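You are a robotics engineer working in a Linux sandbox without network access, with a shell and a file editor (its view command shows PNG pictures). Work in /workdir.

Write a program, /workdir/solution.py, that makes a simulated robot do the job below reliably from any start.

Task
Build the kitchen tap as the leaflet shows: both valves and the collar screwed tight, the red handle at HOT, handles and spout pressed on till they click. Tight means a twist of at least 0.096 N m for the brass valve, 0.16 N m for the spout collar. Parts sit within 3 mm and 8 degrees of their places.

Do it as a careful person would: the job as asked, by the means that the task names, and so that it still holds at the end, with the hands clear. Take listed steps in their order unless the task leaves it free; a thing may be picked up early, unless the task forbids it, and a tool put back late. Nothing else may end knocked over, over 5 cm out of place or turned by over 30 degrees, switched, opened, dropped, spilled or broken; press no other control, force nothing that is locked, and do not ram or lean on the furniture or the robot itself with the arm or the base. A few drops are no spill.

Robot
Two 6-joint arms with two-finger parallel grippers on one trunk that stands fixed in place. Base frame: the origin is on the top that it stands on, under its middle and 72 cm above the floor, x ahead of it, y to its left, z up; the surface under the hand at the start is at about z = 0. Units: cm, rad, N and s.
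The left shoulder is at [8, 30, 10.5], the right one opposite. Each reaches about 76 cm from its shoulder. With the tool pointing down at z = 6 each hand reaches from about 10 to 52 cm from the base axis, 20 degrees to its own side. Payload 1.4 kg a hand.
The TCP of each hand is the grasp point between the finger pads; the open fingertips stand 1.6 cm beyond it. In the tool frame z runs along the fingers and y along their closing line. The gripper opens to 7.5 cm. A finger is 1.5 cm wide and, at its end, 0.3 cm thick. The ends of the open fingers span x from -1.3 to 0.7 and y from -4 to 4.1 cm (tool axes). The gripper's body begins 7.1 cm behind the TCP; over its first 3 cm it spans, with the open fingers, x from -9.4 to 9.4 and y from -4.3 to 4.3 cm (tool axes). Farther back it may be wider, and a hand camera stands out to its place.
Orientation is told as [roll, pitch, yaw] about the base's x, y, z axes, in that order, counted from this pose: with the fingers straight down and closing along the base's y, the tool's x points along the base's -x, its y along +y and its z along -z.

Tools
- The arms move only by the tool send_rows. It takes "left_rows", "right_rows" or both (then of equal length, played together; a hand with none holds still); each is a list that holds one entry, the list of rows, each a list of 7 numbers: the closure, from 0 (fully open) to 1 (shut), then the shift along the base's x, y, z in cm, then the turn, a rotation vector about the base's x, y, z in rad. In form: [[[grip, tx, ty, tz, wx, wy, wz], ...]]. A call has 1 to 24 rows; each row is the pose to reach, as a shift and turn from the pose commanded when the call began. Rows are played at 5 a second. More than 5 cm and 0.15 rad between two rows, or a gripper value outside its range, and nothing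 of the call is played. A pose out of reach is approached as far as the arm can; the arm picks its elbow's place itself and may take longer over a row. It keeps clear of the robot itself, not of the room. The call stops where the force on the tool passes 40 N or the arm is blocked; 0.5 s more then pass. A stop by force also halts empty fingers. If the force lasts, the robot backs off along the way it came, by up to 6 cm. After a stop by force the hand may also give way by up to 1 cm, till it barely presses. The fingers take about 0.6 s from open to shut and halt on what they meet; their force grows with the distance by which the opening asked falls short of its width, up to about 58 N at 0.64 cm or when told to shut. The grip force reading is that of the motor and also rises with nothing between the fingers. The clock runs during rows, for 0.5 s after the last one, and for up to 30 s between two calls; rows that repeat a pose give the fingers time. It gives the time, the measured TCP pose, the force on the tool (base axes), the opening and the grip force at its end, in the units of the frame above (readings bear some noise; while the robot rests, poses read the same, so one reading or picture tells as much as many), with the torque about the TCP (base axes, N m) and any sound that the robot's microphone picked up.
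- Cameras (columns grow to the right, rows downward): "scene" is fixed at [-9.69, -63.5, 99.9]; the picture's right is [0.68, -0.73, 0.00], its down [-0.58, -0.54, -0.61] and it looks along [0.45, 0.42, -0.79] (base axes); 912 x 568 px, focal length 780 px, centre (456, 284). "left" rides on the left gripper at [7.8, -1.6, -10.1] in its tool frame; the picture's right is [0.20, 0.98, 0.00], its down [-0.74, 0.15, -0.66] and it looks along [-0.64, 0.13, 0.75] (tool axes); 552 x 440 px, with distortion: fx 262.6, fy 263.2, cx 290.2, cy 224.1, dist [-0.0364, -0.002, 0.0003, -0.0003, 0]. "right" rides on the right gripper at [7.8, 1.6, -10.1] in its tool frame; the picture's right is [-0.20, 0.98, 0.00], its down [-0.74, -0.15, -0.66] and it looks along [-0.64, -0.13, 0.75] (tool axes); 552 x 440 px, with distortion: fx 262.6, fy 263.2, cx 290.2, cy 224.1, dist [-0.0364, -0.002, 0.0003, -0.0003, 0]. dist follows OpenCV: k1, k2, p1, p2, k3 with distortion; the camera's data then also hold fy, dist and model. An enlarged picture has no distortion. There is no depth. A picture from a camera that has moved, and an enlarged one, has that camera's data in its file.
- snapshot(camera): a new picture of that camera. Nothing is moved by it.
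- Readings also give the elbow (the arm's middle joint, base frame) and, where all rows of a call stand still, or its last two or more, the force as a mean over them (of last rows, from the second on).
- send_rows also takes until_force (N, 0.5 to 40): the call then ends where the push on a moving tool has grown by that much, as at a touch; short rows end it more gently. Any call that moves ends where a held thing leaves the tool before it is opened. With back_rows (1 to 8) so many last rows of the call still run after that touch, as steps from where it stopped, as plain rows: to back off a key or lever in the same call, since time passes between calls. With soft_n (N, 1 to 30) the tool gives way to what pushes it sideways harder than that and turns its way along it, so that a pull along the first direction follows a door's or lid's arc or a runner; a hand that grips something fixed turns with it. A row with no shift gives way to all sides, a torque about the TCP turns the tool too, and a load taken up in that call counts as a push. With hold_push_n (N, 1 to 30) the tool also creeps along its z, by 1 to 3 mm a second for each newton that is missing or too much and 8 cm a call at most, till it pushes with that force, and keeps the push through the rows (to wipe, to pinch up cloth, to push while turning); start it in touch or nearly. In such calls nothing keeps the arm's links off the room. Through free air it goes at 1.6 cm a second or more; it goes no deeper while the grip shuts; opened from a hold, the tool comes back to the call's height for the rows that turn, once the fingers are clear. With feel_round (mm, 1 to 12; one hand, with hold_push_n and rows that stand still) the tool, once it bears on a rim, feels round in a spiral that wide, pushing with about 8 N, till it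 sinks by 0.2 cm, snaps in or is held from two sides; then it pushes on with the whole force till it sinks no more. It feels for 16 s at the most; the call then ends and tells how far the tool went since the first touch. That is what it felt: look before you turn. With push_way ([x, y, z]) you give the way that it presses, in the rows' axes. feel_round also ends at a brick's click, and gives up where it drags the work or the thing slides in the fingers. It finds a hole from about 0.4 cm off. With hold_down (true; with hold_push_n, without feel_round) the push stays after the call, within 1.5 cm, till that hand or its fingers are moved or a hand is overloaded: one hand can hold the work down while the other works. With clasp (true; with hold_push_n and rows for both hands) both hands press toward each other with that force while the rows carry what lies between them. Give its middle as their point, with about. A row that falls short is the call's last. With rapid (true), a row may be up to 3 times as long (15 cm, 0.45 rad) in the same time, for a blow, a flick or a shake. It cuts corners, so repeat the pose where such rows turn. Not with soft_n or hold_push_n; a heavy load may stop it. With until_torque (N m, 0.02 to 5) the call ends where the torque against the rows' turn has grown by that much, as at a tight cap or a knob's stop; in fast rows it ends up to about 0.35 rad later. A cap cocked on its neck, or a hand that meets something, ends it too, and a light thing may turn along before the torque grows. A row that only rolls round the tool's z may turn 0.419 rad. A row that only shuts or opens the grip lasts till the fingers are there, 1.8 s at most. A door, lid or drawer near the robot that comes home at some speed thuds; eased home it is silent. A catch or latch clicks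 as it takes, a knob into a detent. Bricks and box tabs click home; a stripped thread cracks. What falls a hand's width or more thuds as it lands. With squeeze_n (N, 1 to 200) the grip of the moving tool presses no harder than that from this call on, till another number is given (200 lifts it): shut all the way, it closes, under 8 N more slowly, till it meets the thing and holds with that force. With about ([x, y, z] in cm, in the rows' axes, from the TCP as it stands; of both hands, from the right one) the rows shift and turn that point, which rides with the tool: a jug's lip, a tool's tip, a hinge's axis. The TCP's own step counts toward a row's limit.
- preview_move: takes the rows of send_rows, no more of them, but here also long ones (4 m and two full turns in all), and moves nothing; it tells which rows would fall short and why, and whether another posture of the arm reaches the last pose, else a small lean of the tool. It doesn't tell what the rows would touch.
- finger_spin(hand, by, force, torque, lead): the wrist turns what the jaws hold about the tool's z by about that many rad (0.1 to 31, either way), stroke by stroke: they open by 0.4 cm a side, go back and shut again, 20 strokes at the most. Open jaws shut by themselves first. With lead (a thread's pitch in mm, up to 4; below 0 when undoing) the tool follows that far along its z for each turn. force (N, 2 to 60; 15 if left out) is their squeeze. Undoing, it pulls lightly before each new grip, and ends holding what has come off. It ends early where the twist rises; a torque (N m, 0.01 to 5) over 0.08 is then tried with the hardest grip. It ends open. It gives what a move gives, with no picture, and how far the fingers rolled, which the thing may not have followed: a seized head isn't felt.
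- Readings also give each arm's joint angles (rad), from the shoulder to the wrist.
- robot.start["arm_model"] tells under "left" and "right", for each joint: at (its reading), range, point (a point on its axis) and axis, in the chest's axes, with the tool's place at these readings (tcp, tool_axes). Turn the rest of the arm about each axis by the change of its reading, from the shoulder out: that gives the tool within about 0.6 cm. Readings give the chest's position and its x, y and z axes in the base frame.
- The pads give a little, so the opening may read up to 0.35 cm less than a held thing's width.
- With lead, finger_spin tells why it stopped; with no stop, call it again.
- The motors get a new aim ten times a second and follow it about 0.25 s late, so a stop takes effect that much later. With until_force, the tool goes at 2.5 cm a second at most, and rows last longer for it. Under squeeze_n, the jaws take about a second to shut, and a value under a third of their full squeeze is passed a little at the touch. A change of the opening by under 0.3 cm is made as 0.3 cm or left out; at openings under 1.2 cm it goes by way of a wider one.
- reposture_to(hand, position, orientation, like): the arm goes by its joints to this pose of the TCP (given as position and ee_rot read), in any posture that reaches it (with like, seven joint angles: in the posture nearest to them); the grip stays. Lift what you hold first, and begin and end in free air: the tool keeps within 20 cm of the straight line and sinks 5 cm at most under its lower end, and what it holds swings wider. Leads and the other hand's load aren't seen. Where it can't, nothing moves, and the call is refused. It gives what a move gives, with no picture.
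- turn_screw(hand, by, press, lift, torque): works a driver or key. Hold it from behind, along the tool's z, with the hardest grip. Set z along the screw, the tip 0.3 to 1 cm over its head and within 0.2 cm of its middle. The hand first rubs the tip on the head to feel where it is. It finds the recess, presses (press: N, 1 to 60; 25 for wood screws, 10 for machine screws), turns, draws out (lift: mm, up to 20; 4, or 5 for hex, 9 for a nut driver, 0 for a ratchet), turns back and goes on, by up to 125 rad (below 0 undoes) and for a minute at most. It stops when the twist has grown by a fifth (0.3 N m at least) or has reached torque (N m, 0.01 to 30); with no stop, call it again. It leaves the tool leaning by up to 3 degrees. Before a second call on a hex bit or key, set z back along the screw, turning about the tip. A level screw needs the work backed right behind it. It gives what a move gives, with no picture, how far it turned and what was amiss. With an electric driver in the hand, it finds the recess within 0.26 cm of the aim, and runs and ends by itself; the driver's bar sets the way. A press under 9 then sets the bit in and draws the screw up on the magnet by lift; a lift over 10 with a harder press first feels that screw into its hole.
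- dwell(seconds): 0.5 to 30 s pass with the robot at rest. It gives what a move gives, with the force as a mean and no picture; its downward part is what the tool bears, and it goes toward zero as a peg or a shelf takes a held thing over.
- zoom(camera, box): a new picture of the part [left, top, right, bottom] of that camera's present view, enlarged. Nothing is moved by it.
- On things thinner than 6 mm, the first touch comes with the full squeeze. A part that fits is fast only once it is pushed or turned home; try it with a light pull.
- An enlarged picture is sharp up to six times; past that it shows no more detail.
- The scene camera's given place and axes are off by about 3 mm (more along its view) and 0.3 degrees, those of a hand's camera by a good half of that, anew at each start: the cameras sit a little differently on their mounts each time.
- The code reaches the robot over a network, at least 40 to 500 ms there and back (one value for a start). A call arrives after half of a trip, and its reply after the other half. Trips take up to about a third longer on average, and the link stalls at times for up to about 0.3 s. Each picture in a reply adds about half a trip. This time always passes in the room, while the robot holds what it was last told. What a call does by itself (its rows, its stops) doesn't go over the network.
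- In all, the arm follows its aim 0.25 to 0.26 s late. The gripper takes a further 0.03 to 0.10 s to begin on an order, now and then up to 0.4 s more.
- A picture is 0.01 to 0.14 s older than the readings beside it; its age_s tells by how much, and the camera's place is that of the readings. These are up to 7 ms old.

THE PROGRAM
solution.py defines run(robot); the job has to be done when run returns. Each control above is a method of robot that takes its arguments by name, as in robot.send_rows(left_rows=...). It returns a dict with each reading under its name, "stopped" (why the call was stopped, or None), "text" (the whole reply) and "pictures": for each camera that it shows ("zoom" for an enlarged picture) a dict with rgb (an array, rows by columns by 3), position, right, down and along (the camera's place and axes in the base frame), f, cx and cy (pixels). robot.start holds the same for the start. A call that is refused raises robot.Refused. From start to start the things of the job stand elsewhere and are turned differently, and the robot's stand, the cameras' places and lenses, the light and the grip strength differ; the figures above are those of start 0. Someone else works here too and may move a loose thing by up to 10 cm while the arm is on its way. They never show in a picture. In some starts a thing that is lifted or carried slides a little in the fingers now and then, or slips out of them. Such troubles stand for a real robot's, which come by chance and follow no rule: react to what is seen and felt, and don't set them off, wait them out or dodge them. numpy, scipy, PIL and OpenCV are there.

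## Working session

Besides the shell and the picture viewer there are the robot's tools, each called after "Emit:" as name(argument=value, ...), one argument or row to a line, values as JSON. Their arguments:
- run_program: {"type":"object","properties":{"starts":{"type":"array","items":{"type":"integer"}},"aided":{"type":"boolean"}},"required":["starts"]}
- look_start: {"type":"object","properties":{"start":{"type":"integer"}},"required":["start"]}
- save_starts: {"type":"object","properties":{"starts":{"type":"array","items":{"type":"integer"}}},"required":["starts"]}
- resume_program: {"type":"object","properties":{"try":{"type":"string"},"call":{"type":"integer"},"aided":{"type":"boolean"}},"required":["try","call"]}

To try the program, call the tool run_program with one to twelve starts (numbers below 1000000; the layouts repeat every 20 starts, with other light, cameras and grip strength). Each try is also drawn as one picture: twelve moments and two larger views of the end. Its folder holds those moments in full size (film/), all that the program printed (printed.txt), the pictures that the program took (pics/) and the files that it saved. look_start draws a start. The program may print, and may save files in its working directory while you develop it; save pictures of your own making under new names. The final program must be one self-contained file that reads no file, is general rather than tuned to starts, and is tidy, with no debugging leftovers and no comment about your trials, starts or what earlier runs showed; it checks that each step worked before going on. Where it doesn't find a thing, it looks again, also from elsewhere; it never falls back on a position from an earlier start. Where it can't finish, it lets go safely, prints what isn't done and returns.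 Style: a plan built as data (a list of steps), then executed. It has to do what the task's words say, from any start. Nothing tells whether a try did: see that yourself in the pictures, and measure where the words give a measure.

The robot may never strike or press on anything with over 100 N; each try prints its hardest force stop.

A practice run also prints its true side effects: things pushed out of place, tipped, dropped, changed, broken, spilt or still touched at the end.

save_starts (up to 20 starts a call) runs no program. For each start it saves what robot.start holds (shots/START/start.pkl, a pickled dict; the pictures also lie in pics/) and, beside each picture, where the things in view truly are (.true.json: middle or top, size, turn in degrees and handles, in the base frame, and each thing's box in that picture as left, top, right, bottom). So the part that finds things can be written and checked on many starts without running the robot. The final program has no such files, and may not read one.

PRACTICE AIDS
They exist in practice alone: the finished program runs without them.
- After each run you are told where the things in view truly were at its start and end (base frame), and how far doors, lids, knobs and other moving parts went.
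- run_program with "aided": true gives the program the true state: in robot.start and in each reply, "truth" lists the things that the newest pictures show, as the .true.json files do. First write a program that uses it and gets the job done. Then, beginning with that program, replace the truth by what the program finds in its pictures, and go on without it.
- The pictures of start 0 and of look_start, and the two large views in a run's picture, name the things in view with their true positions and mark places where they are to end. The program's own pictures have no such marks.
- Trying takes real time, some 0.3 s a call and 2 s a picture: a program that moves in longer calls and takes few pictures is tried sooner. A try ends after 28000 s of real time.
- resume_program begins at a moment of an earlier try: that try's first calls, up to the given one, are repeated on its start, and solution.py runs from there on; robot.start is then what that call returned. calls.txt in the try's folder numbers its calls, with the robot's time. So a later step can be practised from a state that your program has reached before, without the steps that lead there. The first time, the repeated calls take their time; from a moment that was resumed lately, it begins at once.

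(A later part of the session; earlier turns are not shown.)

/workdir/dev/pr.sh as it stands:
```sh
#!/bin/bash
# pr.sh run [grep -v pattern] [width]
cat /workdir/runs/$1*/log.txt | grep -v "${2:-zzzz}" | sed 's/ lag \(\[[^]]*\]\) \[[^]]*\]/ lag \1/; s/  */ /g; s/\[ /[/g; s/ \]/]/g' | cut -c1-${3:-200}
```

```bash
cd /workdir && dev/pr.sh 023_start1 'fit#\|identify' 150 | sed -n '/mark 6p/,$p' | head -14;  dev/pr.sh 023_start1 'fit#\|locate\|hold' 150 | sed -n '/mark 1p/,/mark 2 /p' | cut -c1-230; echo; dev/pr.sh 023_start4 'fit#\|locate\|identify\|known' 190 | sed -n '/step 5/,/mark 5x/p'; grep peek runs/023_start4/log.txt
```

```text
== mark 6p at call 945
peek 0.056451612903225805 limiter est [36.5 -4. 10.91] lean 0.0 true ([36.6, -4.0, 7.8], -74.0, 0)
== mark 6x at call 951
!!!! trouble Trouble('the limiter is not seen in its socket') ['perform:1464', 'check_sunk:1440']
limiter at middle: the limiter is not seen in its socket
tap [37.03 -4.67 0.] 1.7984461812493362 [(array([0. , 0.29, -0.9]), array([2.4 , 3.75, 0.98]), array([-0.09, 0.1 , 0.14])), (array([-0. , -0.29, 0.36]
peek 0.05309734513274336 limiter est [36.5 -4. 7.8] lean 0.0 true ([36.6, -4.0, 7.8], -74.0, 0)
== mark 6+ at call 974
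#### step 6 limiter at middle
 glints [0.6, 0.06]
 known collar est [24.99 1.9 2.3] lean 0.0 true ([25.0, 2.0, 2.3], -90.0, 0)
 known limiter est [43.17 12.87 1.8] lean 0.0 true ([36.6, -4.0, 7.8], -74.0, 0)
 known bush est [24.82 -5.54 2.6] lean 0.0 true ([25.0, -5.5, 2.6], -90.0, 0)
 known spout est [32.9 -26.9 3.4] lean 90.0 yaw 144.6 true ([33.3, -26.9, 3.4], -126.0, 90)
== mark 1p at call 343
[349] follow 0.77 valve est [36.5 4.5 10.87] lean 0.0 true ([36.5, 4.5, 10.8], -90.0, 0) | l tcp [35.35 4.22 16.29] yaw -26.4 lag [0.09 0.06 0.48] F [
[355] follow 0.74 valve est [36.5 4.5 10.84] lean 0.0 true ([36.5, 4.5, 10.8], -90.0, 0) | l tcp [36.65 4.31 12.98] yaw -26.6 lag [0.12 0.01 -0.18] F 
[370] follow 0.30 valve est [36.5 4.5 10.4] lean 0.0 true ([36.5, 4.5, 10.7], -88.0, 0) | l tcp [37.13 3.91 12.33] yaw -84.4 lag [0.3 -0. 0.08] F [-2.
[388] follow 0.13 valve est [36.5 4.5 10.23] lean 0.0 true ([36.6, 4.5, 10.5], -86.0, 0) | l tcp [36.81 3.85 11.9] yaw -82.5 lag [0.48 0.07 -0.03] F [
 [394] send_rows: stopped in row 10 (left hand): the held thing left the tool; the commanded pose is now the measured one ['stopped in row 10 (left ha
[415] tighten False T [0.32, -0.33, 0.05] | l tcp [36.85 3.95 11.94] yaw -52.9 lag [-0.01 0.09 0.03] F [-1.2 -1.7 0.8] w 1.62
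[419] follow 0.35 valve est [36.5 4.5 10.45] lean 0.0 true ([36.6, 4.5, 10.4], -177.0, 0) | l tcp [36.85 4.01 12.12] yaw -52.9 lag [-0.08 0.09 0.] F [
[431] follow 0.07 valve est [36.5 4.5 10.17] lean 0.0 true ([36.6, 4.5, 10.3], -54.0, 0) | l tcp [37.17 3.84 11.81] yaw -110.3 lag [-0.11 0.11 0.06] F
[455] follow -0.18 valve est [36.5 4.5 9.92] lean 0.0 true ([36.6, 4.5, 10.1], -53.0, 0) | l tcp [36.82 4.03 11.59] yaw -109.5 lag [0.2 0.05 -0.1] F [
 [459] send_rows: stopped in row 5 (left hand): the torque grew by the amount asked; the commanded pose is now the measured one ['stopped in row 5 (le
[471] tighten True T [0.33, -0.15, 0.45] | l tcp [36.97 3.73 11.7] yaw -28.1 lag [-0.01 0.04 0.02] F [-2.4 -1.6 -0.9] w 1.58
[475] follow 0.05 valve est [36.5 4.5 10.15] lean 0.0 true ([36.6, 4.5, 10.1], -90.0, 0) | l tcp [37.05 3.8 11.67] yaw -30.5 lag [-0.05 -0.05 0.05] F 
== mark 2 at call 476

#### step 5 blue handle at COLD
plan blue handle COLD left tilt 32 pick -8 place -54
[591] hold1 foot [38.28 26.4 1.19] blue handle est [39.05 26.32 2.71] lean 0.2 true ([38.4, 25.7, 2.7], -90.0, 0) | l tcp [37.69 26.49 3.76] yaw -8.8 lag [0.03 0.16 -0.28] F [-0.9 -0.8 -0.4]
[593] hold1 foot [37.83 26.47 3.1] blue handle est [38.64 26.39 4.62] lean 1.7 true ([38.0, 25.7, 4.6], -90.0, 2) | l tcp [37.34 26.55 5.68] yaw -8.8 lag [0.37 0.1 0.8] F [-0.4 -1. -2.] w 3.
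[600] hold2 foot [36.63 -12.29 14.77] blue handle est [36.97 -12.41 16.3] lean 2.1 true ([36.8, -12.5, 16.3], -135.0, 3) | l tcp [36.4 -12.04 17.29] yaw -54.4 lag [0.01 -0.05 0.19] F [-2.6 2
[609] hold2 foot [36.15 -12.63 13.38] blue handle est [36.48 -12.68 14.9] lean 0.2 true ([36.4, -12.8, 14.9], -136.0, 1) | l tcp [35.91 -12.27 15.89] yaw -55.0 lag [0.06 -0.04 0.85] F [-0.5 
[614] hold2 foot [36.17 -12.68 13.45] blue handle est [36.51 -12.73 14.98] lean 0.3 true ([36.4, -12.8, 15.0], -136.0, 1) | l tcp [35.93 -12.31 15.96] yaw -55.0 lag [0.21 -0.04 0.81] F [-1. 
[617] hold2 foot [36.18 -12.69 13.48] blue handle est [36.52 -12.74 15.01] lean 0.5 true ([36.4, -12.8, 15.0], -136.0, 1) | l tcp [35.94 -12.32 16.] yaw -54.9 lag [0.25 0.08 0.78] F [-1.1 -0
[621] hold2 foot [36.32 -12.61 13.52] blue handle est [36.65 -12.66 15.04] lean 0.5 true ([36.5, -12.7, 15.1], -136.0, 1) | l tcp [36.07 -12.23 16.03] yaw -54.9 lag [0.15 0.12 0.69] F [1.2 -
[625] hold2 foot [36.31 -12.59 13.63] blue handle est [36.64 -12.63 15.15] lean 0.8 true ([36.5, -12.7, 15.2], -136.0, 1) | l tcp [36.06 -12.21 16.14] yaw -54.8 lag [0.14 0.07 0.6] F [-1.5 1
[631] lowered short 0.83 [0.01 -0.02] | l tcp [35.97 -12.13 14.98] yaw -54.8 lag [0.05 -0.04 -0.64] F [1.6 -2.1 3.6] w 3.94
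[635] hold2 foot [36.35 -12.6 13.82] blue handle est [36.66 -12.62 15.35] lean 2.2 true ([36.5, -12.7, 15.4], -135.0, 2) | l tcp [36.06 -12.17 16.32] yaw -54.5 lag [0.03 0.11 -0.01] F [-2.6 
[640] hold2 foot [36.26 -12.57 13.31] blue handle est [36.61 -12.64 14.83] lean 0.5 true ([36.5, -12.7, 14.9], -134.0, 1) | l tcp [36.03 -12.24 16.08] yaw -54.6 lag [0.04 -0.04 -0.01] F [-2.
[645] lowered short 0.83 [0.01 0.06] | l tcp [36.01 -12.14 15.24] yaw -54.5 lag [0.02 -0.35 -1.17] F [1. -0.2 5.1] w 3.93
[649] hold2 foot [36.26 -12.42 14.16] blue handle est [36.6 -12.49 15.69] lean 0.6 true ([36.5, -12.6, 15.7], -134.0, 1) | l tcp [36.01 -12.09 16.93] yaw -54.0 lag [-0.05 -0.09 -0.09] F [-2.
[658] hold2 foot [36.18 -12.82 13.27] blue handle est [36.53 -12.88 14.79] lean 0.0 true ([36.4, -13.0, 14.8], -134.0, 1) | l tcp [35.94 -12.46 16.04] yaw -54.5 lag [-0.17 0.3 0.99] F [2.5 -
[667] hold2 foot [36.16 -12.68 13.38] blue handle est [36.5 -12.73 14.9] lean 0.3 true ([36.4, -12.8, 14.9], -134.0, 1) | l tcp [35.92 -12.31 16.14] yaw -54.6 lag [0.28 -0.02 0.41] F [-0.7 -
[676] hold2 foot [36.25 -12.62 12.96] blue handle est [36.6 -12.68 14.48] lean 0.3 true ([36.5, -12.8, 14.5], -134.0, 1) | l tcp [36.03 -12.27 15.72] yaw -54.6 lag [0.12 0.14 1.] F [-0.1 1. 
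[684] hold2 foot [36.28 -12.56 13.32] blue handle est [36.63 -12.61 14.85] lean 0.3 true ([36.5, -12.7, 14.9], -134.0, 1) | l tcp [36.06 -12.2 16.09] yaw -54.6 lag [0.18 0.12 0.57] F [2.6 -2
[689] lowered short 0.80 [-0.07 -0.] | l tcp [35.94 -12.15 15.21] yaw -54.7 lag [0.22 -0.16 -0.55] F [2.6 -1.7 3.6] w 3.93
[693] hold2 foot [36.25 -12.44 14.02] blue handle est [36.58 -12.47 15.54] lean 1.2 true ([36.5, -12.6, 15.6], -134.0, 1) | l tcp [36. -12.04 16.77] yaw -54.2 lag [0.09 -0.03 -0.17] F [-4.7 
[697] hold2 foot [36.22 -12.64 13.45] blue handle est [36.57 -12.7 14.97] lean 0.4 true ([36.4, -12.8, 15.0], -134.0, 1) | l tcp [36.01 -12.29 16.21] yaw -54.5 lag [0.19 -0.02 -0.04] F [-2.1
[700] hold2 foot [36.22 -12.65 13.46] blue handle est [36.57 -12.71 14.98] lean 0.4 true ([36.4, -12.8, 15.0], -134.0, 1) | l tcp [36.01 -12.31 16.22] yaw -54.4 lag [0.23 0.1 -0.05] F [-1.8 
[706] hold2 foot [36.2 -12.63 13.17] blue handle est [36.56 -12.7 14.69] lean 0.9 true ([36.4, -12.8, 14.7], -135.0, 1) | l tcp [36.01 -12.31 15.94] yaw -54.6 lag [0.19 0.04 0.04] F [0.8 -2.
[711] hold2 foot [36.26 -12.69 13.77] blue handle est [36.61 -12.75 15.29] lean 0.2 true ([36.5, -12.9, 15.3], -135.0, 1) | l tcp [36.03 -12.34 16.54] yaw -54.7 lag [0.27 -0.02 -0.1] F [-2.7
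[719] hold2 foot [36.22 -12.64 13.36] blue handle est [36.58 -12.72 14.88] lean 0.9 true ([36.5, -12.8, 14.9], -135.0, 1) | l tcp [36.03 -12.32 16.13] yaw -54.7 lag [0.15 0.07 0.12] F [1.1 -
[728] hold2 foot [36.23 -12.67 13.7] blue handle est [36.56 -12.71 15.22] lean 0.6 true ([36.4, -12.8, 15.3], -135.0, 1) | l tcp [35.98 -12.29 16.46] yaw -54.9 lag [0.21 0.11 0.56] F [-1.9 3
[738] lowered short 0.87 [0.03 0.03] | l tcp [36. -12.09 15.27] yaw -55.0 lag [0.17 0.03 -0.48] F [1.4 -3. 4.3] w 3.93
== mark 5x at call 740
#### step 5 blue handle at COLD
 glints [0.66, 0.1]
 glints [0.18, 0.2]
 glints [0.7, 0.11]
plan blue handle COLD left tilt 32 pick -7 place -55
[819] hold1 foot [38.22 25.9 1.21] blue handle est [38.71 25.83 2.74] lean 0.3 true ([38.5, 25.7, 2.7], -88.0, 0) | l tcp [37.66 25.94 3.89] yaw -7.3 lag [0.19 0.1 0.01] F [-1.7 0.7 0.3] w 3
[821] hold1 foot [37.93 25.93 3.6] blue handle est [38.45 25.86 5.13] lean 1.2 true ([38.2, 25.8, 5.1], -88.0, 1) | l tcp [37.4 25.96 6.3] yaw -7.4 lag [0.45 0.08 0.6] F [0.7 0.3 -1.5] w 3.9
[828] hold2 foot [37.09 -12.25 14.73] blue handle est [37.2 -12.29 16.25] lean 3.7 true ([37.1, -12.3, 16.3], -133.0, 3) | l tcp [36.55 -11.81 17.92] yaw -53.1 lag [0.04 0.14 -0.28] F [-3. 3
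[831] hold2 foot [36.34 -12.57 13.61] blue handle est [36.57 -12.62 15.13] lean 0.8 true ([36.4, -12.7, 15.2], -135.0, 1) | l tcp [36.13 -12.21 16.8] yaw -55.0 lag [0.02 0.28 -0.18] F [-1.9 
[835] lowered short -0.08 [-0.07 0.2] | l tcp [36.15 -12.05 14.76] yaw -55.0 lag [0.08 -0.16 0.25] F [2.3 -1.7 1.3] w 3.93
[838] follow -0.00 blue handle est [36.6 -12.6 12.97] lean 0.0 true ([36.5, -12.6, 13.2], -136.0, 0) | l tcp [36.19 -12.34 15.07] yaw -54.7 lag [0.01 0.25 -0.31] F [-1.7 3.1 -2.3] w 5.53
== mark 5p at call 839
[846] follow 0.23 blue handle est [36.6 -12.6 13.2] lean 0.0 true ([36.5, -12.6, 13.2], -136.0, 0) | r tcp [36.5 -12.94 18.17] yaw 31.2 lag [-0.08 0.14 0.21] F [3.8 2.2 2.5] w 5.37
[849] follow 0.25 blue handle est [36.6 -12.6 13.23] lean 0.0 true ([36.5, -12.6, 13.2], -136.0, 0) | r tcp [36.48 -12.7 17.09] yaw 29.7 lag [-0.16 0.22 0.19] F [2.3 0.9 1.9] w 0.0
[852] push 8 | r tcp [36.35 -12.62 16.39] yaw 29.8 lag [-0.56 -0.34 -2.07] F [-1.4 -0.7 7.9] w 0.0
[853] push 13 | r tcp [36.35 -12.6 16.3] yaw 30.3 lag [-0.97 -0.64 -3.18] F [-1.4 -1. 13.] w 0.0
[854] push 18 | r tcp [36.33 -12.62 16.21] yaw 30.3 lag [-1.41 -0.93 -4.25] F [-1.3 -0.2 17.6] w 0.0
 [855] send_rows: None ['heard: snap']
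[855] push 23 | r tcp [36.28 -12.59 15.98] yaw 30.3 lag [-1.85 -1.28 -5.15] F [-4. -2. 21.2] w 0.0
[859] follow 0.10 blue handle est [36.6 -12.6 13.07] lean 0.0 true ([36.5, -12.6, 13.0], -136.0, 0) | r tcp [36.31 -12.53 18.92] yaw 30.3 lag [-0.06 0.09 -0.12] F [-1.2 -0.5 -1.8] w 0.0
== mark 6 at call 859
#### step 6 limiter at middle
plan limiter middle right tilt 12 pick 57 place 40
[879] hold1 foot [24.67 -12.98 1.2] limiter est [24.87 -12.94 1.8] lean 0.2 true ([25.2, -13.1, 1.8], -90.0, 0) | r tcp [24.4 -13.43 3.46] yaw 57.0 lag [-0.05 0.1 0.02] F [0.2 -1.1 -0.2] w 2
[881] hold1 foot [24.5 -13.15 3.82] limiter est [24.71 -13.11 4.42] lean 0.6 true ([25.0, -13.3, 4.4], -90.0, 1) | r tcp [24.24 -13.6 6.1] yaw 56.9 lag [0.12 0.28 0.38] F [-1. -1.1 -0.1] w 2
[888] hold2 foot [36.32 -3.97 13.49] limiter est [36.59 -4.02 14.09] lean 0.7 true ([36.6, -4.0, 14.2], -105.0, 1) | r tcp [35.85 -4.46 15.89] yaw 42.1 lag [0.1 -0.03 -0.25] F [0.6 0.8 1.2] 
[896] hold2 foot [36.36 -4.21 11.39] limiter est [36.63 -4.25 11.99] lean 1.0 true ([36.6, -4.2, 12.1], -108.0, 2) | r tcp [35.9 -4.61 13.8] yaw 39.6 lag [0.21 0.04 0.3] F [-1.1 -0.8 -1.9] w
[903] hold2 foot [36.43 -4.23 11.41] limiter est [36.69 -4.27 12.01] lean 0.3 true ([36.7, -4.2, 12.1], -108.0, 1) | r tcp [35.93 -4.64 13.8] yaw 39.7 lag [0.14 0.15 0.28] F [-1.6 -1.1 -0.9]
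[906] hold2 foot [36.38 -4.13 11.45] limiter est [36.64 -4.18 12.05] lean 0.4 true ([36.6, -4.1, 12.1], -107.0, 1) | r tcp [35.87 -4.54 13.84] yaw 39.7 lag [0.13 0.23 0.25] F [-1.3 -0.9 -1.3
[913] hold2 foot [36.26 -4.04 11.36] limiter est [36.53 -4.09 11.96] lean 0.6 true ([36.5, -4.1, 12.0], -107.0, 1) | r tcp [35.76 -4.45 13.76] yaw 39.9 lag [0. -0.06 0.29] F [2.5 1.7 0.8] w 
[916] lowered short -0.02 [-0.02 0.05] | r tcp [35.82 -4.4 12.68] yaw 39.8 lag [0.13 -0.19 0.25] F [2. 2.5 1.2] w 2.11
== mark 6p at call 919
peek 0.2159090909090909 limiter est [36.6 -4.1 10.88] lean 0.0 true ([36.5, -4.1, 7.8], -107.0, 0)
== mark 7 at call 925
#### step 7 bush at middle
plan bush middle right tilt 12 pick 52 place 40
[938] hold1 foot [24.45 -5.14 1.19] bush est [24.71 -5.1 2.59] lean 0.1 true ([25.1, -5.6, 2.6], -90.0, 0) | r tcp [24.27 -5.36 4.38] yaw 52.2 lag [-0.04 -0.03 -0.19] F [0.3 -0.4 -0.2] w 2.1
[940] hold1 foot [24.26 -5.54 3.42] bush est [24.53 -5.48 4.82] lean 1.3 true ([24.9, -5.9, 4.8], -90.0, 1) | r tcp [24.13 -5.69 6.6] yaw 52.1 lag [0.09 0.3 0.6] F [0.7 -0.5 -1.1] w 2.18
[947] hold2 foot [36.29 -4.05 13.7] bush est [36.57 -4.13 15.1] lean 1.3 true ([36.5, -4.1, 15.2], -101.0, 1) | r tcp [36.09 -4.29 16.9] yaw 41.3 lag [0.15 -0.05 -0.41] F [-0.5 0. 0.5] w 2.1
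[950] hold2 foot [36.41 -4.21 11.63] bush est [36.71 -4.26 13.02] lean 1.3 true ([36.7, -4.2, 13.1], -102.0, 1) | r tcp [36.27 -4.35 14.81] yaw 40.2 lag [0.06 0. -0.07] F [1.3 1.1 1.4] w 2.1
[959] hold2 foot [36.35 -4.18 11.4] bush est [36.61 -4.21 12.8] lean 0.6 true ([36.6, -4.2, 12.9], -102.0, 1) | r tcp [36.13 -4.3 14.58] yaw 40.0 lag [0.04 0.1 0.3] F [1. 0.1 -0.2] w 2.18
[968] hold2 foot [36.31 -4.2 11.5] bush est [36.57 -4.24 12.9] lean 0.5 true ([36.6, -4.2, 13.0], -102.0, 1) | r tcp [36.09 -4.33 14.68] yaw 40.0 lag [0.15 0.13 0.22] F [-0.2 -0.9 -1.1] w 2.
[974] hold2 foot [36.31 -4.17 11.07] bush est [36.57 -4.2 12.47] lean 0.5 true ([36.6, -4.2, 12.6], -102.0, 1) | r tcp [36.09 -4.3 14.26] yaw 39.9 lag [-0.01 0.07 0.37] F [1.7 0.8 0.7] w 2.1
[979] hold2 foot [36.4 -4.09 11.41] bush est [36.66 -4.14 12.81] lean 0.4 true ([36.6, -4.1, 12.9], -102.0, 1) | r tcp [36.17 -4.23 14.59] yaw 40.0 lag [-0.03 0.08 0.28] F [0.9 -0.3 -0.3] w 
[987] lowered short -0.04 [0.04 0.01] | r tcp [36.11 -4.22 13.53] yaw 39.8 lag [-0.01 -0.1 -0.85] F [1.6 2.2 5.3] w 2.18
[990] follow 1.90 bush est [36.6 -4.1 11.7] lean 0.0 true ([36.6, -4.1, 11.9], -102.0, 1) | r tcp [36.06 -4.26 13.52] yaw 39.9 lag [-0.04 0.06 0.01] F [0.3 -0.1 0.5] w 3.68
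== mark 7p at call 991
[997] follow 1.92 bush est [36.6 -4.1 11.72] lean 0.0 true ([36.6, -4.1, 11.9], -102.0, 1) | r tcp [35.84 -4.35 16.79] yaw 40.7 lag [0.08 -0.05 0.26] F [3.9 2.5 2.6] w 1.91
[999] follow 1.91 bush est [36.6 -4.1 11.71] lean 0.0 true ([36.6, -4.1, 11.9], -102.0, 1) | r tcp [35.98 -4.32 15.69] yaw 40.6 lag [0. 0. 0.36] F [2. 1.7 1.5] w 0.0
[1003] push 8 | r tcp [35.98 -4.3 13.52] yaw 40.8 lag [-0.67 -0.69 -3.16] F [-0.8 0.4 12.8] w 0.0
[1004] push 13 | r tcp [35.98 -4.34 13.23] yaw 40.8 lag [-1.13 -1.08 -4.27] F [-2. -1.5 15.3] w 0.0
[1005] push 18 | r tcp [36.01 -4.35 12.97] yaw 40.9 lag [-1.67 -1.53 -5.35] F [-3.8 -1.2 16.8] w 0.0
[1006] push 23 | r tcp [36.04 -4.34 11.72] yaw 40.8 lag [-2.24 -2.04 -5.4] F [-1.4 -0.9 18.7] w 0.0
[1007] push 28 | r tcp [35.88 -4.35 11.23] yaw 41.0 lag [-2.66 -2.56 -6.16] F [-1.3 -1. 22.9] w 0.0
[1011] follow -0.17 bush est [36.6 -4.1 9.63] lean 0.0 true ([36.6, -4.1, 9.8], -101.0, 1) | r tcp [36.01 -4.55 15.32] yaw 40.8 lag [0.02 0.04 -0.] F [-3.2 -2.6 -3.] w 0.0
== mark 8 at call 1011
#### step 8 collar at middle
plan collar middle left tilt 16 pick -56 place -49
[1038] hold1 foot [23.81 1.41 1.23] collar est [24.12 1.45 2.33] lean 0.4 true ([25.0, 1.9, 2.3], -90.0, 0) | l tcp [23.75 1.51 3.9] yaw -55.9 lag [0.15 0.15 0.02] F [-1.2 0.5 0.2] w 3.73
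[1040] hold1 foot [23.68 1.57 3.55] collar est [24.01 1.6 4.65] lean 1.1 true ([24.8, 2.1, 4.7], -90.0, 1) | l tcp [23.66 1.64 6.24] yaw -55.9 lag [0.24 0.02 0.69] F [1. 0.1 -1.4] w 3.73
[1047] hold2 foot [37.73 -5.35 14.09] collar est [37.94 -5.34 15.18] lean 4.4 true ([37.9, -5.3, 15.2], -82.0, 4) | l tcp [37.52 -5.09 16.76] yaw -48.3 lag [-0.78 1.29 -0.45] F [-4.6 2.7 -3.
[1053] hold2 foot [36.44 -3.98 11.58] collar est [36.71 -4.04 12.68] lean 0.8 true ([36.7, -4.0, 12.7], -82.0, 1) | l tcp [36.36 -3.92 14.25] yaw -48.6 lag [0.06 0.07 0.7] F [2.8 -2.6 1.5] w
[1059] hold2 foot [36.29 -4.23 11.95] collar est [36.54 -4.29 13.05] lean 0.8 true ([36.5, -4.3, 13.1], -83.0, 0) | l tcp [36.18 -4.15 14.63] yaw -48.7 lag [0.22 0.24 0.5] F [-1. 1.3 -1.4] w
[1064] hold2 foot [36.3 -4.24 12.13] collar est [36.55 -4.3 13.23] lean 0.9 true ([36.6, -4.3, 13.3], -83.0, 0) | l tcp [36.18 -4.15 14.82] yaw -48.7 lag [0.26 0.22 0.32] F [-3.7 3.7 -3.7] w
[1070] hold2 foot [36.28 -4.18 11.99] collar est [36.53 -4.24 13.09] lean 0.8 true ([36.5, -4.2, 13.1], -83.0, 0) | l tcp [36.16 -4.1 14.68] yaw -48.6 lag [0.3 0.21 0.37] F [-2.3 2.5 -2.5] w
[1073] hold2 foot [36.28 -4.14 11.91] collar est [36.53 -4.2 13.01] lean 0.8 true ([36.5, -4.2, 13.0], -83.0, 0) | l tcp [36.17 -4.06 14.6] yaw -48.7 lag [0.31 0.27 0.42] F [1.1 -1.5 -0.3] w
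[1079] hold2 foot [36.37 -4.01 11.45] collar est [36.63 -4.08 12.55] lean 0.8 true ([36.6, -4.1, 12.6], -83.0, 0) | l tcp [36.28 -3.95 14.12] yaw -48.6 lag [0.14 0.16 0.52] F [-0.3 0.3 -1.4]
[1086] lowered short 0.07 [-0.05 0.07] | l tcp [36.21 -3.93 12.7] yaw -48.7 lag [0.4 -0.23 0.06] F [2.9 -1.9 1.7] w 3.73
[1089] follow 0.62 collar est [36.6 -4.1 11.12] lean 0.0 true ([36.6, -4.1, 11.1], -83.0, 0) | l tcp [36.25 -4. 12.7] yaw -48.4 lag [0.1 0.14 -0.01] F [1. -0.8 1.2] w 5.23
== mark 8p at call 1090
[1096] follow 0.62 collar est [36.6 -4.1 11.12] lean 0.0 true ([36.6, -4.1, 11.1], -83.0, 0) | r tcp [35.39 -5.27 16.42] yaw 40.9 lag [0.01 0.12 -0.52] F [-0.5 -0.1 0.6] w 5.72
[1102] follow 0.62 collar est [36.6 -4.1 11.12] lean 0.0 true ([36.6, -4.1, 11.1], -83.0, 0) | r tcp [35.99 -4.38 12.99] yaw 40.8 lag [0.01 0.19 0.2] F [-1.3 -1.3 -0.9] w 5.42
[1124] follow 0.42 collar est [36.6 -4.1 10.92] lean 0.0 true ([36.6, -4.1, 11.0], -75.0, 0) | r tcp [36.05 -3.86 12.34] yaw -27.3 lag [0.18 -0.12 -0.16] F [-1.2 -2.9 -0.8] w 5.47
[1147] follow 0.27 collar est [36.6 -4.1 10.77] lean 0.0 true ([36.6, -4.1, 10.8], -73.0, 0) | r tcp [36.17 -3.83 11.98] yaw -27.3 lag [0.15 0.16 -0.1] F [-1.9 -2.1 -1.2] w 5.46
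[1168] follow 0.13 collar est [36.6 -4.1 10.63] lean 0.0 true ([36.6, -4.1, 10.7], -74.0, 0) | r tcp [36.34 -3.82 11.86] yaw -27.4 lag [0.05 0.01 -0.23] F [-2. -2. -0.5] w 5.45
 [1186] send_rows: stopped in row 16 (right hand): the torque grew by the amount asked; the commanded pose is now the measured one ['stopped in row 16 (right hand): the torque grew by the am
[1207] tighten True T [0.46, -0.16, 0.64] | r tcp [36.14 -3.97 11.98] yaw -38.5 lag [0.07 0.08 0.04] F [-2.3 -5.3 0.] w 3.64
[1211] follow 0.09 collar est [36.6 -4. 10.59] lean 0.0 true ([36.6, -4.0, 10.5], -83.0, 0) | r tcp [36.21 -3.8 12.13] yaw -41.5 lag [-0.04 -0.11 0.01] F [-0.6 -1.3 -0.7] w 5.54
 [1212] send_rows: None ['right hand out of reach, approached as far as the arm can: row 3 (row 3: joint 4 at its end (1 is at the shoulder); short by 0.8 cm and 0.0 rad)']
== mark 9 at call 1212
#### step 9 spout at middle
plan spout middle right tilt 17 pick 2 place -15
[1227] hold1 foot [22.15 -21.8 3.41] spout est [33.28 -27.65 3.62] lean 89.9 yaw 6.9 true ([33.4, -27.6, 3.4], -105.0, 90) | r tcp [29.01 -21.6 4.06] yaw 1.7 lag [0.32 0.46 0.08] F [1.4 -2.6
[1229] hold1 foot [22.09 -21.46 5.45] spout est [33.14 -27.48 5.42] lean 90.7 yaw -39.2 true ([33.4, -27.3, 5.2], -169.0, 91) | r tcp [28.96 -21.3 5.97] yaw 1.4 lag [0.36 0.17 1.17] F [0.1 -
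 [1232] send_rows: None ['left hand out of reach, approached as far as the arm can: row 18 (row 18: the arm would meet the other arm; short by 1.8 cm and 0.105 rad)']
 [1233] send_rows: None ['left hand out of reach, approached as far as the arm can: row 1 (row 1: the arm would meet the other arm; short by 1.2 cm and 0.07 rad)']
[1236] hold2 foot [35.8 -3.76 12.76] spout est [33.66 -9.05 23.84] lean 3.2 yaw 64.0 true ([33.6, -9.1, 23.8], -27.0, 3) | r tcp [35.48 -3.38 19.64] yaw -15.5 lag [0.41 -0.34 0.97] F [-0.3 -
[1245] hold2 foot [36.42 -4.08 12.03] spout est [33.79 -9.81 22.77] lean 0.8 yaw 64.6 true ([33.7, -9.9, 22.8], -26.0, 1) | r tcp [35.76 -3.96 18.89] yaw -15.1 lag [0.47 -0.16 1.61] F [-0.1 
[1249] hold2 foot [36.45 -3.98 12.13] spout est [33.83 -9.76 22.85] lean 0.7 yaw 64.8 true ([33.7, -9.8, 22.8], -27.0, 1) | r tcp [35.82 -3.91 18.99] yaw -15.1 lag [0.33 -0.14 1.51] F [0.2 -
[1252] hold2 foot [36.43 -3.97 12.16] spout est [33.8 -9.75 22.87] lean 0.5 yaw 64.2 true ([33.7, -9.8, 22.9], -27.0, 1) | r tcp [35.78 -3.9 19.01] yaw -15.1 lag [0.23 -0.22 1.48] F [0.1 0. 
[1256] hold2 foot [36.41 -3.94 12.17] spout est [33.79 -9.71 22.89] lean 0.5 yaw 64.5 true ([33.7, -9.8, 22.9], -27.0, 1) | r tcp [35.79 -3.87 19.02] yaw -15.1 lag [0.22 -0.33 1.47] F [0. -0
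[1261] hold2 foot [36.37 -3.98 12.07] spout est [33.74 -9.73 22.8] lean 0.6 yaw 64.5 true ([33.7, -9.8, 22.8], -27.0, 1) | r tcp [35.74 -3.9 18.92] yaw -15.1 lag [0.27 -0.45 1.55] F [-1.1 1.
[1266] hold2 foot [36.37 -4.02 12.06] spout est [33.74 -9.72 22.82] lean 0.7 yaw 64.6 true ([33.7, -9.8, 22.8], -27.0, 1) | r tcp [35.76 -3.91 18.91] yaw -15.1 lag [0.34 -0.51 1.57] F [-0.3 
[1276] lowered short -0.11 [0.02 -0.01] | r tcp [35.68 -4.06 15.99] yaw -15.3 lag [0.49 -0.27 0.63] F [-0.6 1.8 -0.4] w 1.9
[1279] follow 0.38 spout est [33.45 -9.63 19.73] lean 0.0 yaw 60.8 true ([33.5, -10.1, 19.5], -28.0, 3) | r tcp [35.19 -3.96 15.67] yaw -15.7 lag [0.22 0.06 0.31] F [0.8 -1.1 -0.8] w 3.41
== mark 9p at call 1280
 [1281] send_rows: None ['right hand out of reach, approached as far as the arm can: row 3 (row 3: joint 4 at its end (1 is at the shoulder); short by 1.8 cm and 0.0 rad)']
[1301] hold2 foot [36.33 -3.94 8.72] spout est [33.89 -9.91 19.38] lean 1.0 yaw 64.7 true ([34.8, -10.4, 19.4], -14.0, 2) | l tcp [35.64 -4.15 17.22] yaw 6.2 lag [-0.31 0.15 0.28] F [0.1 -0.
[1304] hold2 foot [36.25 -3.95 8.79] spout est [30.45 -4.14 19.76] lean 2.2 yaw 0.5 true ([30.6, -5.5, 19.7], -77.0, 2) | l tcp [36.17 -3.42 17.29] yaw -58.8 lag [-0.15 -0.5 1.18] F [-2.6 1.
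[1305] push 2.5 | l tcp [36.11 -3.34 17.09] yaw -59.7 lag [-0.32 0.15 -0.88] F [-1.7 2.2 2.1] w 1.89
[1307] hold2 foot [36.3 -4.06 8.76] spout est [30.34 -4.91 19.61] lean 1.1 yaw 7.2 true ([30.4, -5.5, 19.6], -77.0, 1) | l tcp [36.05 -3.43 17.25] yaw -59.6 lag [-0.26 0.22 -0.95] F [-1.7 2.
[1308] push 2.5 | l tcp [36.2 -3.2 17.07] yaw -73.3 lag [-0.21 0.09 -0.69] F [-2.4 3.3 1.4] w 1.89
[1310] hold2 foot [36.36 -4.11 8.75] spout est [30.22 -4.09 19.52] lean 0.8 yaw -1.0 true ([30.3, -4.0, 19.6], -91.0, 1) | l tcp [36.23 -3.42 17.24] yaw -73.2 lag [-0.2 0.18 -0.77] F [-2.4 3
[1311] push 2.5 | l tcp [36.34 -3.2 17.13] yaw -77.7 lag [-0.22 0.1 -0.68] F [-2.9 2.7 0.7] w 1.89
[1313] hold2 foot [36.33 -4.14 8.75] spout est [30.22 -3.56 19.53] lean 0.7 yaw -5.8 true ([30.3, -3.5, 19.6], -95.0, 1) | l tcp [36.26 -3.38 17.24] yaw -77.7 lag [-0.15 0.22 -0.76] F [-2.9 
[1314] push 2.5 | l tcp [36.29 -3.3 17.2] yaw -74.0 lag [-0.27 0.25 -0.81] F [0.8 0.4 1.8] w 1.89
[1316] hold2 foot [36.35 -4.11 8.74] spout est [30.29 -3.9 19.57] lean 0.7 yaw -1.6 true ([30.3, -3.8, 19.6], -92.0, 1) | l tcp [36.3 -3.33 17.23] yaw -74.0 lag [-0.21 0.36 -0.89] F [0.8 0.4
[1317] push 7.5 | l tcp [36.24 -3.38 17.] yaw -72.9 lag [-0.61 0.67 -3.3] F [-2. 1.7 4.5] w 1.89
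[1319] hold2 foot [36.37 -4.13 8.74] spout est [30.25 -4.14 19.53] lean 0.5 yaw 0.0 true ([30.3, -4.1, 19.6], -90.0, 1) | l tcp [36.26 -3.39 17.22] yaw -72.7 lag [-0.55 0.78 -3.42] F [-2. 1.
[1320] push 12.5 | l tcp [36.21 -3.31 16.96] yaw -72.8 lag [-1.11 1.11 -5.86] F [-3.5 4.1 8.9] w 1.89
[1322] hold2 foot [36.4 -4.13 8.75] spout est [30.17 -4.32 19.47] lean 0.3 yaw 0.9 true ([30.2, -4.1, 19.5], -90.0, 0) | l tcp [36.24 -3.44 17.2] yaw -72.9 lag [-1.08 1.2 -5.95] F [-3.5 4.1 
[1323] push 12.5 | l tcp [36.29 -3.39 17.08] yaw -74.4 lag [-1.12 1.09 -5.88] F [-3.4 4.8 7.9] w 1.89
[1325] hold2 foot [36.41 -4.11 8.75] spout est [30.16 -4.24 19.46] lean 1.0 yaw -0.8 true ([30.2, -4.1, 19.5], -91.0, 1) | l tcp [36.22 -3.49 17.18] yaw -74.4 lag [-1.08 1.18 -5.98] F [-3.4 
[1326] push 12.5 | l tcp [36.2 -3.37 17.07] yaw -74.0 lag [-1.12 1.06 -5.9] F [-1.9 3.1 8.9] w 1.89
[1328] hold2 foot [36.42 -4.2 8.78] spout est [30.13 -4.33 19.47] lean 0.6 yaw 0.4 true ([30.2, -4.1, 19.5], -91.0, 1) | l tcp [36.2 -3.5 17.17] yaw -74.1 lag [-1.07 1.15 -5.99] F [-1.9 3.1 
[1329] push 17.5 | l tcp [36.24 -3.41 16.9] yaw -74.9 lag [-1.82 1.57 -8.12] F [-3.2 2.7 11.4] w 1.89
[1331] hold2 foot [36.42 -4.19 8.76] spout est [30.09 -4.32 19.42] lean 1.2 yaw -0.9 true ([30.1, -4.1, 19.5], -91.0, 1) | l tcp [36.16 -3.57 17.12] yaw -74.9 lag [-1.78 1.68 -8.23] F [-3.2 
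 [1332] send_rows: None ['heard: snap']
[1332] push 17.5 | l tcp [36.14 -3.37 16.87] yaw -74.4 lag [-1.86 1.49 -8.14] F [-0.2 3.7 10.6] w 1.89
[1337] follow 0.08 spout est [30.15 -4.03 19.43] lean 0.0 yaw -0.6 true ([30.2, -4.0, 19.4], -91.0, 0) | l tcp [34.64 2.78 17.34] yaw -74.3 lag [-0.48 0.56 -0.39] F [1.2 -0.9 -0.8] w 3.38
== mark end at call 1337
LEFT []
peek 0.2159090909090909 limiter est [36.6  -4.1  10.88] lean 0.0 true ([36.5, -4.1, 7.8], -107.0, 0)
```

```bash
cd /workdir && dev/pr.sh 023_start4 'fit#\|locate\|identify\|known' 210 | sed -n '/step 7/,$p' | sed 's/valve est\|spout est\|bush est\|collar est//; s/| . tcp [^]]*\]//' | grep -v 'follow.*[0-9] collar'
```

```text
#### step 7 bush at middle
plan bush middle right tilt 12 pick 52 place 40
[938] hold1 foot [24.45 -5.14 1.19]  [24.71 -5.1 2.59] lean 0.1 true ([25.1, -5.6, 2.6], -90.0, 0)  yaw 52.2 lag [-0.04 -0.03 -0.19] F [0.3 -0.4 -0.2] w 2.18
[940] hold1 foot [24.26 -5.54 3.42]  [24.53 -5.48 4.82] lean 1.3 true ([24.9, -5.9, 4.8], -90.0, 1)  yaw 52.1 lag [0.09 0.3 0.6] F [0.7 -0.5 -1.1] w 2.18
[947] hold2 foot [36.29 -4.05 13.7]  [36.57 -4.13 15.1] lean 1.3 true ([36.5, -4.1, 15.2], -101.0, 1)  yaw 41.3 lag [0.15 -0.05 -0.41] F [-0.5 0. 0.5] w 2.18
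[950] hold2 foot [36.41 -4.21 11.63]  [36.71 -4.26 13.02] lean 1.3 true ([36.7, -4.2, 13.1], -102.0, 1)  yaw 40.2 lag [0.06 0. -0.07] F [1.3 1.1 1.4] w 2.18
[959] hold2 foot [36.35 -4.18 11.4]  [36.61 -4.21 12.8] lean 0.6 true ([36.6, -4.2, 12.9], -102.0, 1)  yaw 40.0 lag [0.04 0.1 0.3] F [1. 0.1 -0.2] w 2.18
[968] hold2 foot [36.31 -4.2 11.5]  [36.57 -4.24 12.9] lean 0.5 true ([36.6, -4.2, 13.0], -102.0, 1)  yaw 40.0 lag [0.15 0.13 0.22] F [-0.2 -0.9 -1.1] w 2.18
[974] hold2 foot [36.31 -4.17 11.07]  [36.57 -4.2 12.47] lean 0.5 true ([36.6, -4.2, 12.6], -102.0, 1)  yaw 39.9 lag [-0.01 0.07 0.37] F [1.7 0.8 0.7] w 2.18
[979] hold2 foot [36.4 -4.09 11.41]  [36.66 -4.14 12.81] lean 0.4 true ([36.6, -4.1, 12.9], -102.0, 1)  yaw 40.0 lag [-0.03 0.08 0.28] F [0.9 -0.3 -0.3] w 2.18
[987] lowered short -0.04 [0.04 0.01]  yaw 39.8 lag [-0.01 -0.1 -0.85] F [1.6 2.2 5.3] w 2.18
[990] follow 1.90  [36.6 -4.1 11.7] lean 0.0 true ([36.6, -4.1, 11.9], -102.0, 1)  yaw 39.9 lag [-0.04 0.06 0.01] F [0.3 -0.1 0.5] w 3.68
== mark 7p at call 991
[997] follow 1.92  [36.6 -4.1 11.72] lean 0.0 true ([36.6, -4.1, 11.9], -102.0, 1)  yaw 40.7 lag [0.08 -0.05 0.26] F [3.9 2.5 2.6] w 1.91
[999] follow 1.91  [36.6 -4.1 11.71] lean 0.0 true ([36.6, -4.1, 11.9], -102.0, 1)  yaw 40.6 lag [0. 0. 0.36] F [2. 1.7 1.5] w 0.0
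[1003] push 8  yaw 40.8 lag [-0.67 -0.69 -3.16] F [-0.8 0.4 12.8] w 0.0
[1004] push 13  yaw 40.8 lag [-1.13 -1.08 -4.27] F [-2. -1.5 15.3] w 0.0
[1005] push 18  yaw 40.9 lag [-1.67 -1.53 -5.35] F [-3.8 -1.2 16.8] w 0.0
[1006] push 23  yaw 40.8 lag [-2.24 -2.04 -5.4] F [-1.4 -0.9 18.7] w 0.0
[1007] push 28  yaw 41.0 lag [-2.66 -2.56 -6.16] F [-1.3 -1. 22.9] w 0.0
[1011] follow -0.17  [36.6 -4.1 9.63] lean 0.0 true ([36.6, -4.1, 9.8], -101.0, 1)  yaw 40.8 lag [0.02 0.04 -0.] F [-3.2 -2.6 -3.] w 0.0
== mark 8 at call 1011
#### step 8 collar at middle
plan collar middle left tilt 16 pick -56 place -49
[1038] hold1 foot [23.81 1.41 1.23]  [24.12 1.45 2.33] lean 0.4 true ([25.0, 1.9, 2.3], -90.0, 0)  yaw -55.9 lag [0.15 0.15 0.02] F [-1.2 0.5 0.2] w 3.73
[1040] hold1 foot [23.68 1.57 3.55]  [24.01 1.6 4.65] lean 1.1 true ([24.8, 2.1, 4.7], -90.0, 1)  yaw -55.9 lag [0.24 0.02 0.69] F [1. 0.1 -1.4] w 3.73
[1047] hold2 foot [37.73 -5.35 14.09]  [37.94 -5.34 15.18] lean 4.4 true ([37.9, -5.3, 15.2], -82.0, 4)  yaw -48.3 lag [-0.78 1.29 -0.45] F [-4.6 2.7 -3.4] w 3.73
[1053] hold2 foot [36.44 -3.98 11.58]  [36.71 -4.04 12.68] lean 0.8 true ([36.7, -4.0, 12.7], -82.0, 1)  yaw -48.6 lag [0.06 0.07 0.7] F [2.8 -2.6 1.5] w 3.73
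[1059] hold2 foot [36.29 -4.23 11.95]  [36.54 -4.29 13.05] lean 0.8 true ([36.5, -4.3, 13.1], -83.0, 0)  yaw -48.7 lag [0.22 0.24 0.5] F [-1. 1.3 -1.4] w 3.73
[1064] hold2 foot [36.3 -4.24 12.13]  [36.55 -4.3 13.23] lean 0.9 true ([36.6, -4.3, 13.3], -83.0, 0)  yaw -48.7 lag [0.26 0.22 0.32] F [-3.7 3.7 -3.7] w 3.73
[1070] hold2 foot [36.28 -4.18 11.99]  [36.53 -4.24 13.09] lean 0.8 true ([36.5, -4.2, 13.1], -83.0, 0)  yaw -48.6 lag [0.3 0.21 0.37] F [-2.3 2.5 -2.5] w 3.73
[1073] hold2 foot [36.28 -4.14 11.91]  [36.53 -4.2 13.01] lean 0.8 true ([36.5, -4.2, 13.0], -83.0, 0)  yaw -48.7 lag [0.31 0.27 0.42] F [1.1 -1.5 -0.3] w 3.73
[1079] hold2 foot [36.37 -4.01 11.45]  [36.63 -4.08 12.55] lean 0.8 true ([36.6, -4.1, 12.6], -83.0, 0)  yaw -48.6 lag [0.14 0.16 0.52] F [-0.3 0.3 -1.4] w 3.73
[1086] lowered short 0.07 [-0.05 0.07]  yaw -48.7 lag [0.4 -0.23 0.06] F [2.9 -1.9 1.7] w 3.73
[1089] follow 0.62  [36.6 -4.1 11.12] lean 0.0 true ([36.6, -4.1, 11.1], -83.0, 0)  yaw -48.4 lag [0.1 0.14 -0.01] F [1. -0.8 1.2] w 5.23
== mark 8p at call 1090
[1096] follow 0.62  [36.6 -4.1 11.12] lean 0.0 true ([36.6, -4.1, 11.1], -83.0, 0)  yaw 40.9 lag [0.01 0.12 -0.52] F [-0.5 -0.1 0.6] w 5.72
[1102] follow 0.62  [36.6 -4.1 11.12] lean 0.0 true ([36.6, -4.1, 11.1], -83.0, 0)  yaw 40.8 lag [0.01 0.19 0.2] F [-1.3 -1.3 -0.9] w 5.42
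[1124] follow 0.42  [36.6 -4.1 10.92] lean 0.0 true ([36.6, -4.1, 11.0], -75.0, 0)  yaw -27.3 lag [0.18 -0.12 -0.16] F [-1.2 -2.9 -0.8] w 5.47
[1147] follow 0.27  [36.6 -4.1 10.77] lean 0.0 true ([36.6, -4.1, 10.8], -73.0, 0)  yaw -27.3 lag [0.15 0.16 -0.1] F [-1.9 -2.1 -1.2] w 5.46
[1168] follow 0.13  [36.6 -4.1 10.63] lean 0.0 true ([36.6, -4.1, 10.7], -74.0, 0)  yaw -27.4 lag [0.05 0.01 -0.23] F [-2. -2. -0.5] w 5.45
 [1186] send_rows: stopped in row 16 (right hand): the torque grew by the amount asked; the commanded pose is now the measured one ['stopped in row 16 (right hand): the torque grew by the amount asked; the comm
[1207] tighten True T [0.46, -0.16, 0.64]  yaw -38.5 lag [0.07 0.08 0.04] F [-2.3 -5.3 0.] w 3.64
[1211] follow 0.09  [36.6 -4. 10.59] lean 0.0 true ([36.6, -4.0, 10.5], -83.0, 0)  yaw -41.5 lag [-0.04 -0.11 0.01] F [-0.6 -1.3 -0.7] w 5.54
 [1212] send_rows: None ['right hand out of reach, approached as far as the arm can: row 3 (row 3: joint 4 at its end (1 is at the shoulder); short by 0.8 cm and 0.0 rad)']
== mark 9 at call 1212
#### step 9 spout at middle
plan spout middle right tilt 17 pick 2 place -15
[1227] hold1 foot [22.15 -21.8 3.41]  [33.28 -27.65 3.62] lean 89.9 yaw 6.9 true ([33.4, -27.6, 3.4], -105.0, 90)  yaw 1.7 lag [0.32 0.46 0.08] F [1.4 -2.6 2.5] w 1.9
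[1229] hold1 foot [22.09 -21.46 5.45]  [33.14 -27.48 5.42] lean 90.7 yaw -39.2 true ([33.4, -27.3, 5.2], -169.0, 91)  yaw 1.4 lag [0.36 0.17 1.17] F [0.1 -0.5 -3.9] w 1.9
 [1232] send_rows: None ['left hand out of reach, approached as far as the arm can: row 18 (row 18: the arm would meet the other arm; short by 1.8 cm and 0.105 rad)']
 [1233] send_rows: None ['left hand out of reach, approached as far as the arm can: row 1 (row 1: the arm would meet the other arm; short by 1.2 cm and 0.07 rad)']
[1236] hold2 foot [35.8 -3.76 12.76]  [33.66 -9.05 23.84] lean 3.2 yaw 64.0 true ([33.6, -9.1, 23.8], -27.0, 3)  yaw -15.5 lag [0.41 -0.34 0.97] F [-0.3 -0.1 -0.4] w 1.9
[1245] hold2 foot [36.42 -4.08 12.03]  [33.79 -9.81 22.77] lean 0.8 yaw 64.6 true ([33.7, -9.9, 22.8], -26.0, 1)  yaw -15.1 lag [0.47 -0.16 1.61] F [-0.1 -1.1 -2.9] w 1.9
[1249] hold2 foot [36.45 -3.98 12.13]  [33.83 -9.76 22.85] lean 0.7 yaw 64.8 true ([33.7, -9.8, 22.8], -27.0, 1)  yaw -15.1 lag [0.33 -0.14 1.51] F [0.2 -1.2 -2.3] w 1.9
[1252] hold2 foot [36.43 -3.97 12.16]  [33.8 -9.75 22.87] lean 0.5 yaw 64.2 true ([33.7, -9.8, 22.9], -27.0, 1)  yaw -15.1 lag [0.23 -0.22 1.48] F [0.1 0. -3.] w 1.9
[1256] hold2 foot [36.41 -3.94 12.17]  [33.79 -9.71 22.89] lean 0.5 yaw 64.5 true ([33.7, -9.8, 22.9], -27.0, 1)  yaw -15.1 lag [0.22 -0.33 1.47] F [0. -0.1 -1.9] w 1.9
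[1261] hold2 foot [36.37 -3.98 12.07]  [33.74 -9.73 22.8] lean 0.6 yaw 64.5 true ([33.7, -9.8, 22.8], -27.0, 1)  yaw -15.1 lag [0.27 -0.45 1.55] F [-1.1 1.5 -1.5] w 1.9
[1266] hold2 foot [36.37 -4.02 12.06]  [33.74 -9.72 22.82] lean 0.7 yaw 64.6 true ([33.7, -9.8, 22.8], -27.0, 1)  yaw -15.1 lag [0.34 -0.51 1.57] F [-0.3 3. -1.6] w 1.9
[1276] lowered short -0.11 [0.02 -0.01]  yaw -15.3 lag [0.49 -0.27 0.63] F [-0.6 1.8 -0.4] w 1.9
[1279] follow 0.38  [33.45 -9.63 19.73] lean 0.0 yaw 60.8 true ([33.5, -10.1, 19.5], -28.0, 3)  yaw -15.7 lag [0.22 0.06 0.31] F [0.8 -1.1 -0.8] w 3.41
== mark 9p at call 1280
 [1281] send_rows: None ['right hand out of reach, approached as far as the arm can: row 3 (row 3: joint 4 at its end (1 is at the shoulder); short by 1.8 cm and 0.0 rad)']
[1301] hold2 foot [36.33 -3.94 8.72]  [33.89 -9.91 19.38] lean 1.0 yaw 64.7 true ([34.8, -10.4, 19.4], -14.0, 2)  yaw 6.2 lag [-0.31 0.15 0.28] F [0.1 -0.6 -0.5] w 1.89
[1304] hold2 foot [36.25 -3.95 8.79]  [30.45 -4.14 19.76] lean 2.2 yaw 0.5 true ([30.6, -5.5, 19.7], -77.0, 2)  yaw -58.8 lag [-0.15 -0.5 1.18] F [-2.6 1.9 -0.2] w 1.89
[1305] push 2.5  yaw -59.7 lag [-0.32 0.15 -0.88] F [-1.7 2.2 2.1] w 1.89
[1307] hold2 foot [36.3 -4.06 8.76]  [30.34 -4.91 19.61] lean 1.1 yaw 7.2 true ([30.4, -5.5, 19.6], -77.0, 1)  yaw -59.6 lag [-0.26 0.22 -0.95] F [-1.7 2.2 2.1] w 1.89
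[1308] push 2.5  yaw -73.3 lag [-0.21 0.09 -0.69] F [-2.4 3.3 1.4] w 1.89
[1310] hold2 foot [36.36 -4.11 8.75]  [30.22 -4.09 19.52] lean 0.8 yaw -1.0 true ([30.3, -4.0, 19.6], -91.0, 1)  yaw -73.2 lag [-0.2 0.18 -0.77] F [-2.4 3.3 1.4] w 1.89
[1311] push 2.5  yaw -77.7 lag [-0.22 0.1 -0.68] F [-2.9 2.7 0.7] w 1.89
[1313] hold2 foot [36.33 -4.14 8.75]  [30.22 -3.56 19.53] lean 0.7 yaw -5.8 true ([30.3, -3.5, 19.6], -95.0, 1)  yaw -77.7 lag [-0.15 0.22 -0.76] F [-2.9 2.7 0.7] w 1.89
[1314] push 2.5  yaw -74.0 lag [-0.27 0.25 -0.81] F [0.8 0.4 1.8] w 1.89
[1316] hold2 foot [36.35 -4.11 8.74]  [30.29 -3.9 19.57] lean 0.7 yaw -1.6 true ([30.3, -3.8, 19.6], -92.0, 1)  yaw -74.0 lag [-0.21 0.36 -0.89] F [0.8 0.4 1.8] w 1.89
[1317] push 7.5  yaw -72.9 lag [-0.61 0.67 -3.3] F [-2. 1.7 4.5] w 1.89
[1319] hold2 foot [36.37 -4.13 8.74]  [30.25 -4.14 19.53] lean 0.5 yaw 0.0 true ([30.3, -4.1, 19.6], -90.0, 1)  yaw -72.7 lag [-0.55 0.78 -3.42] F [-2. 1.7 4.5] w 1.89
[1320] push 12.5  yaw -72.8 lag [-1.11 1.11 -5.86] F [-3.5 4.1 8.9] w 1.89
[1322] hold2 foot [36.4 -4.13 8.75]  [30.17 -4.32 19.47] lean 0.3 yaw 0.9 true ([30.2, -4.1, 19.5], -90.0, 0)  yaw -72.9 lag [-1.08 1.2 -5.95] F [-3.5 4.1 8.9] w 1.89
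[1323] push 12.5  yaw -74.4 lag [-1.12 1.09 -5.88] F [-3.4 4.8 7.9] w 1.89
[1325] hold2 foot [36.41 -4.11 8.75]  [30.16 -4.24 19.46] lean 1.0 yaw -0.8 true ([30.2, -4.1, 19.5], -91.0, 1)  yaw -74.4 lag [-1.08 1.18 -5.98] F [-3.4 4.8 7.9] w 1.89
[1326] push 12.5  yaw -74.0 lag [-1.12 1.06 -5.9] F [-1.9 3.1 8.9] w 1.89
[1328] hold2 foot [36.42 -4.2 8.78]  [30.13 -4.33 19.47] lean 0.6 yaw 0.4 true ([30.2, -4.1, 19.5], -91.0, 1)  yaw -74.1 lag [-1.07 1.15 -5.99] F [-1.9 3.1 8.9] w 1.89
[1329] push 17.5  yaw -74.9 lag [-1.82 1.57 -8.12] F [-3.2 2.7 11.4] w 1.89
[1331] hold2 foot [36.42 -4.19 8.76]  [30.09 -4.32 19.42] lean 1.2 yaw -0.9 true ([30.1, -4.1, 19.5], -91.0, 1)  yaw -74.9 lag [-1.78 1.68 -8.23] F [-3.2 2.7 11.4] w 1.89
 [1332] send_rows: None ['heard: snap']
[1332] push 17.5  yaw -74.4 lag [-1.86 1.49 -8.14] F [-0.2 3.7 10.6] w 1.89
[1337] follow 0.08  [30.15 -4.03 19.43] lean 0.0 yaw -0.6 true ([30.2, -4.0, 19.4], -91.0, 0)  yaw -74.3 lag [-0.48 0.56 -0.39] F [1.2 -0.9 -0.8] w 3.38
== mark end at call 1337
LEFT []
```

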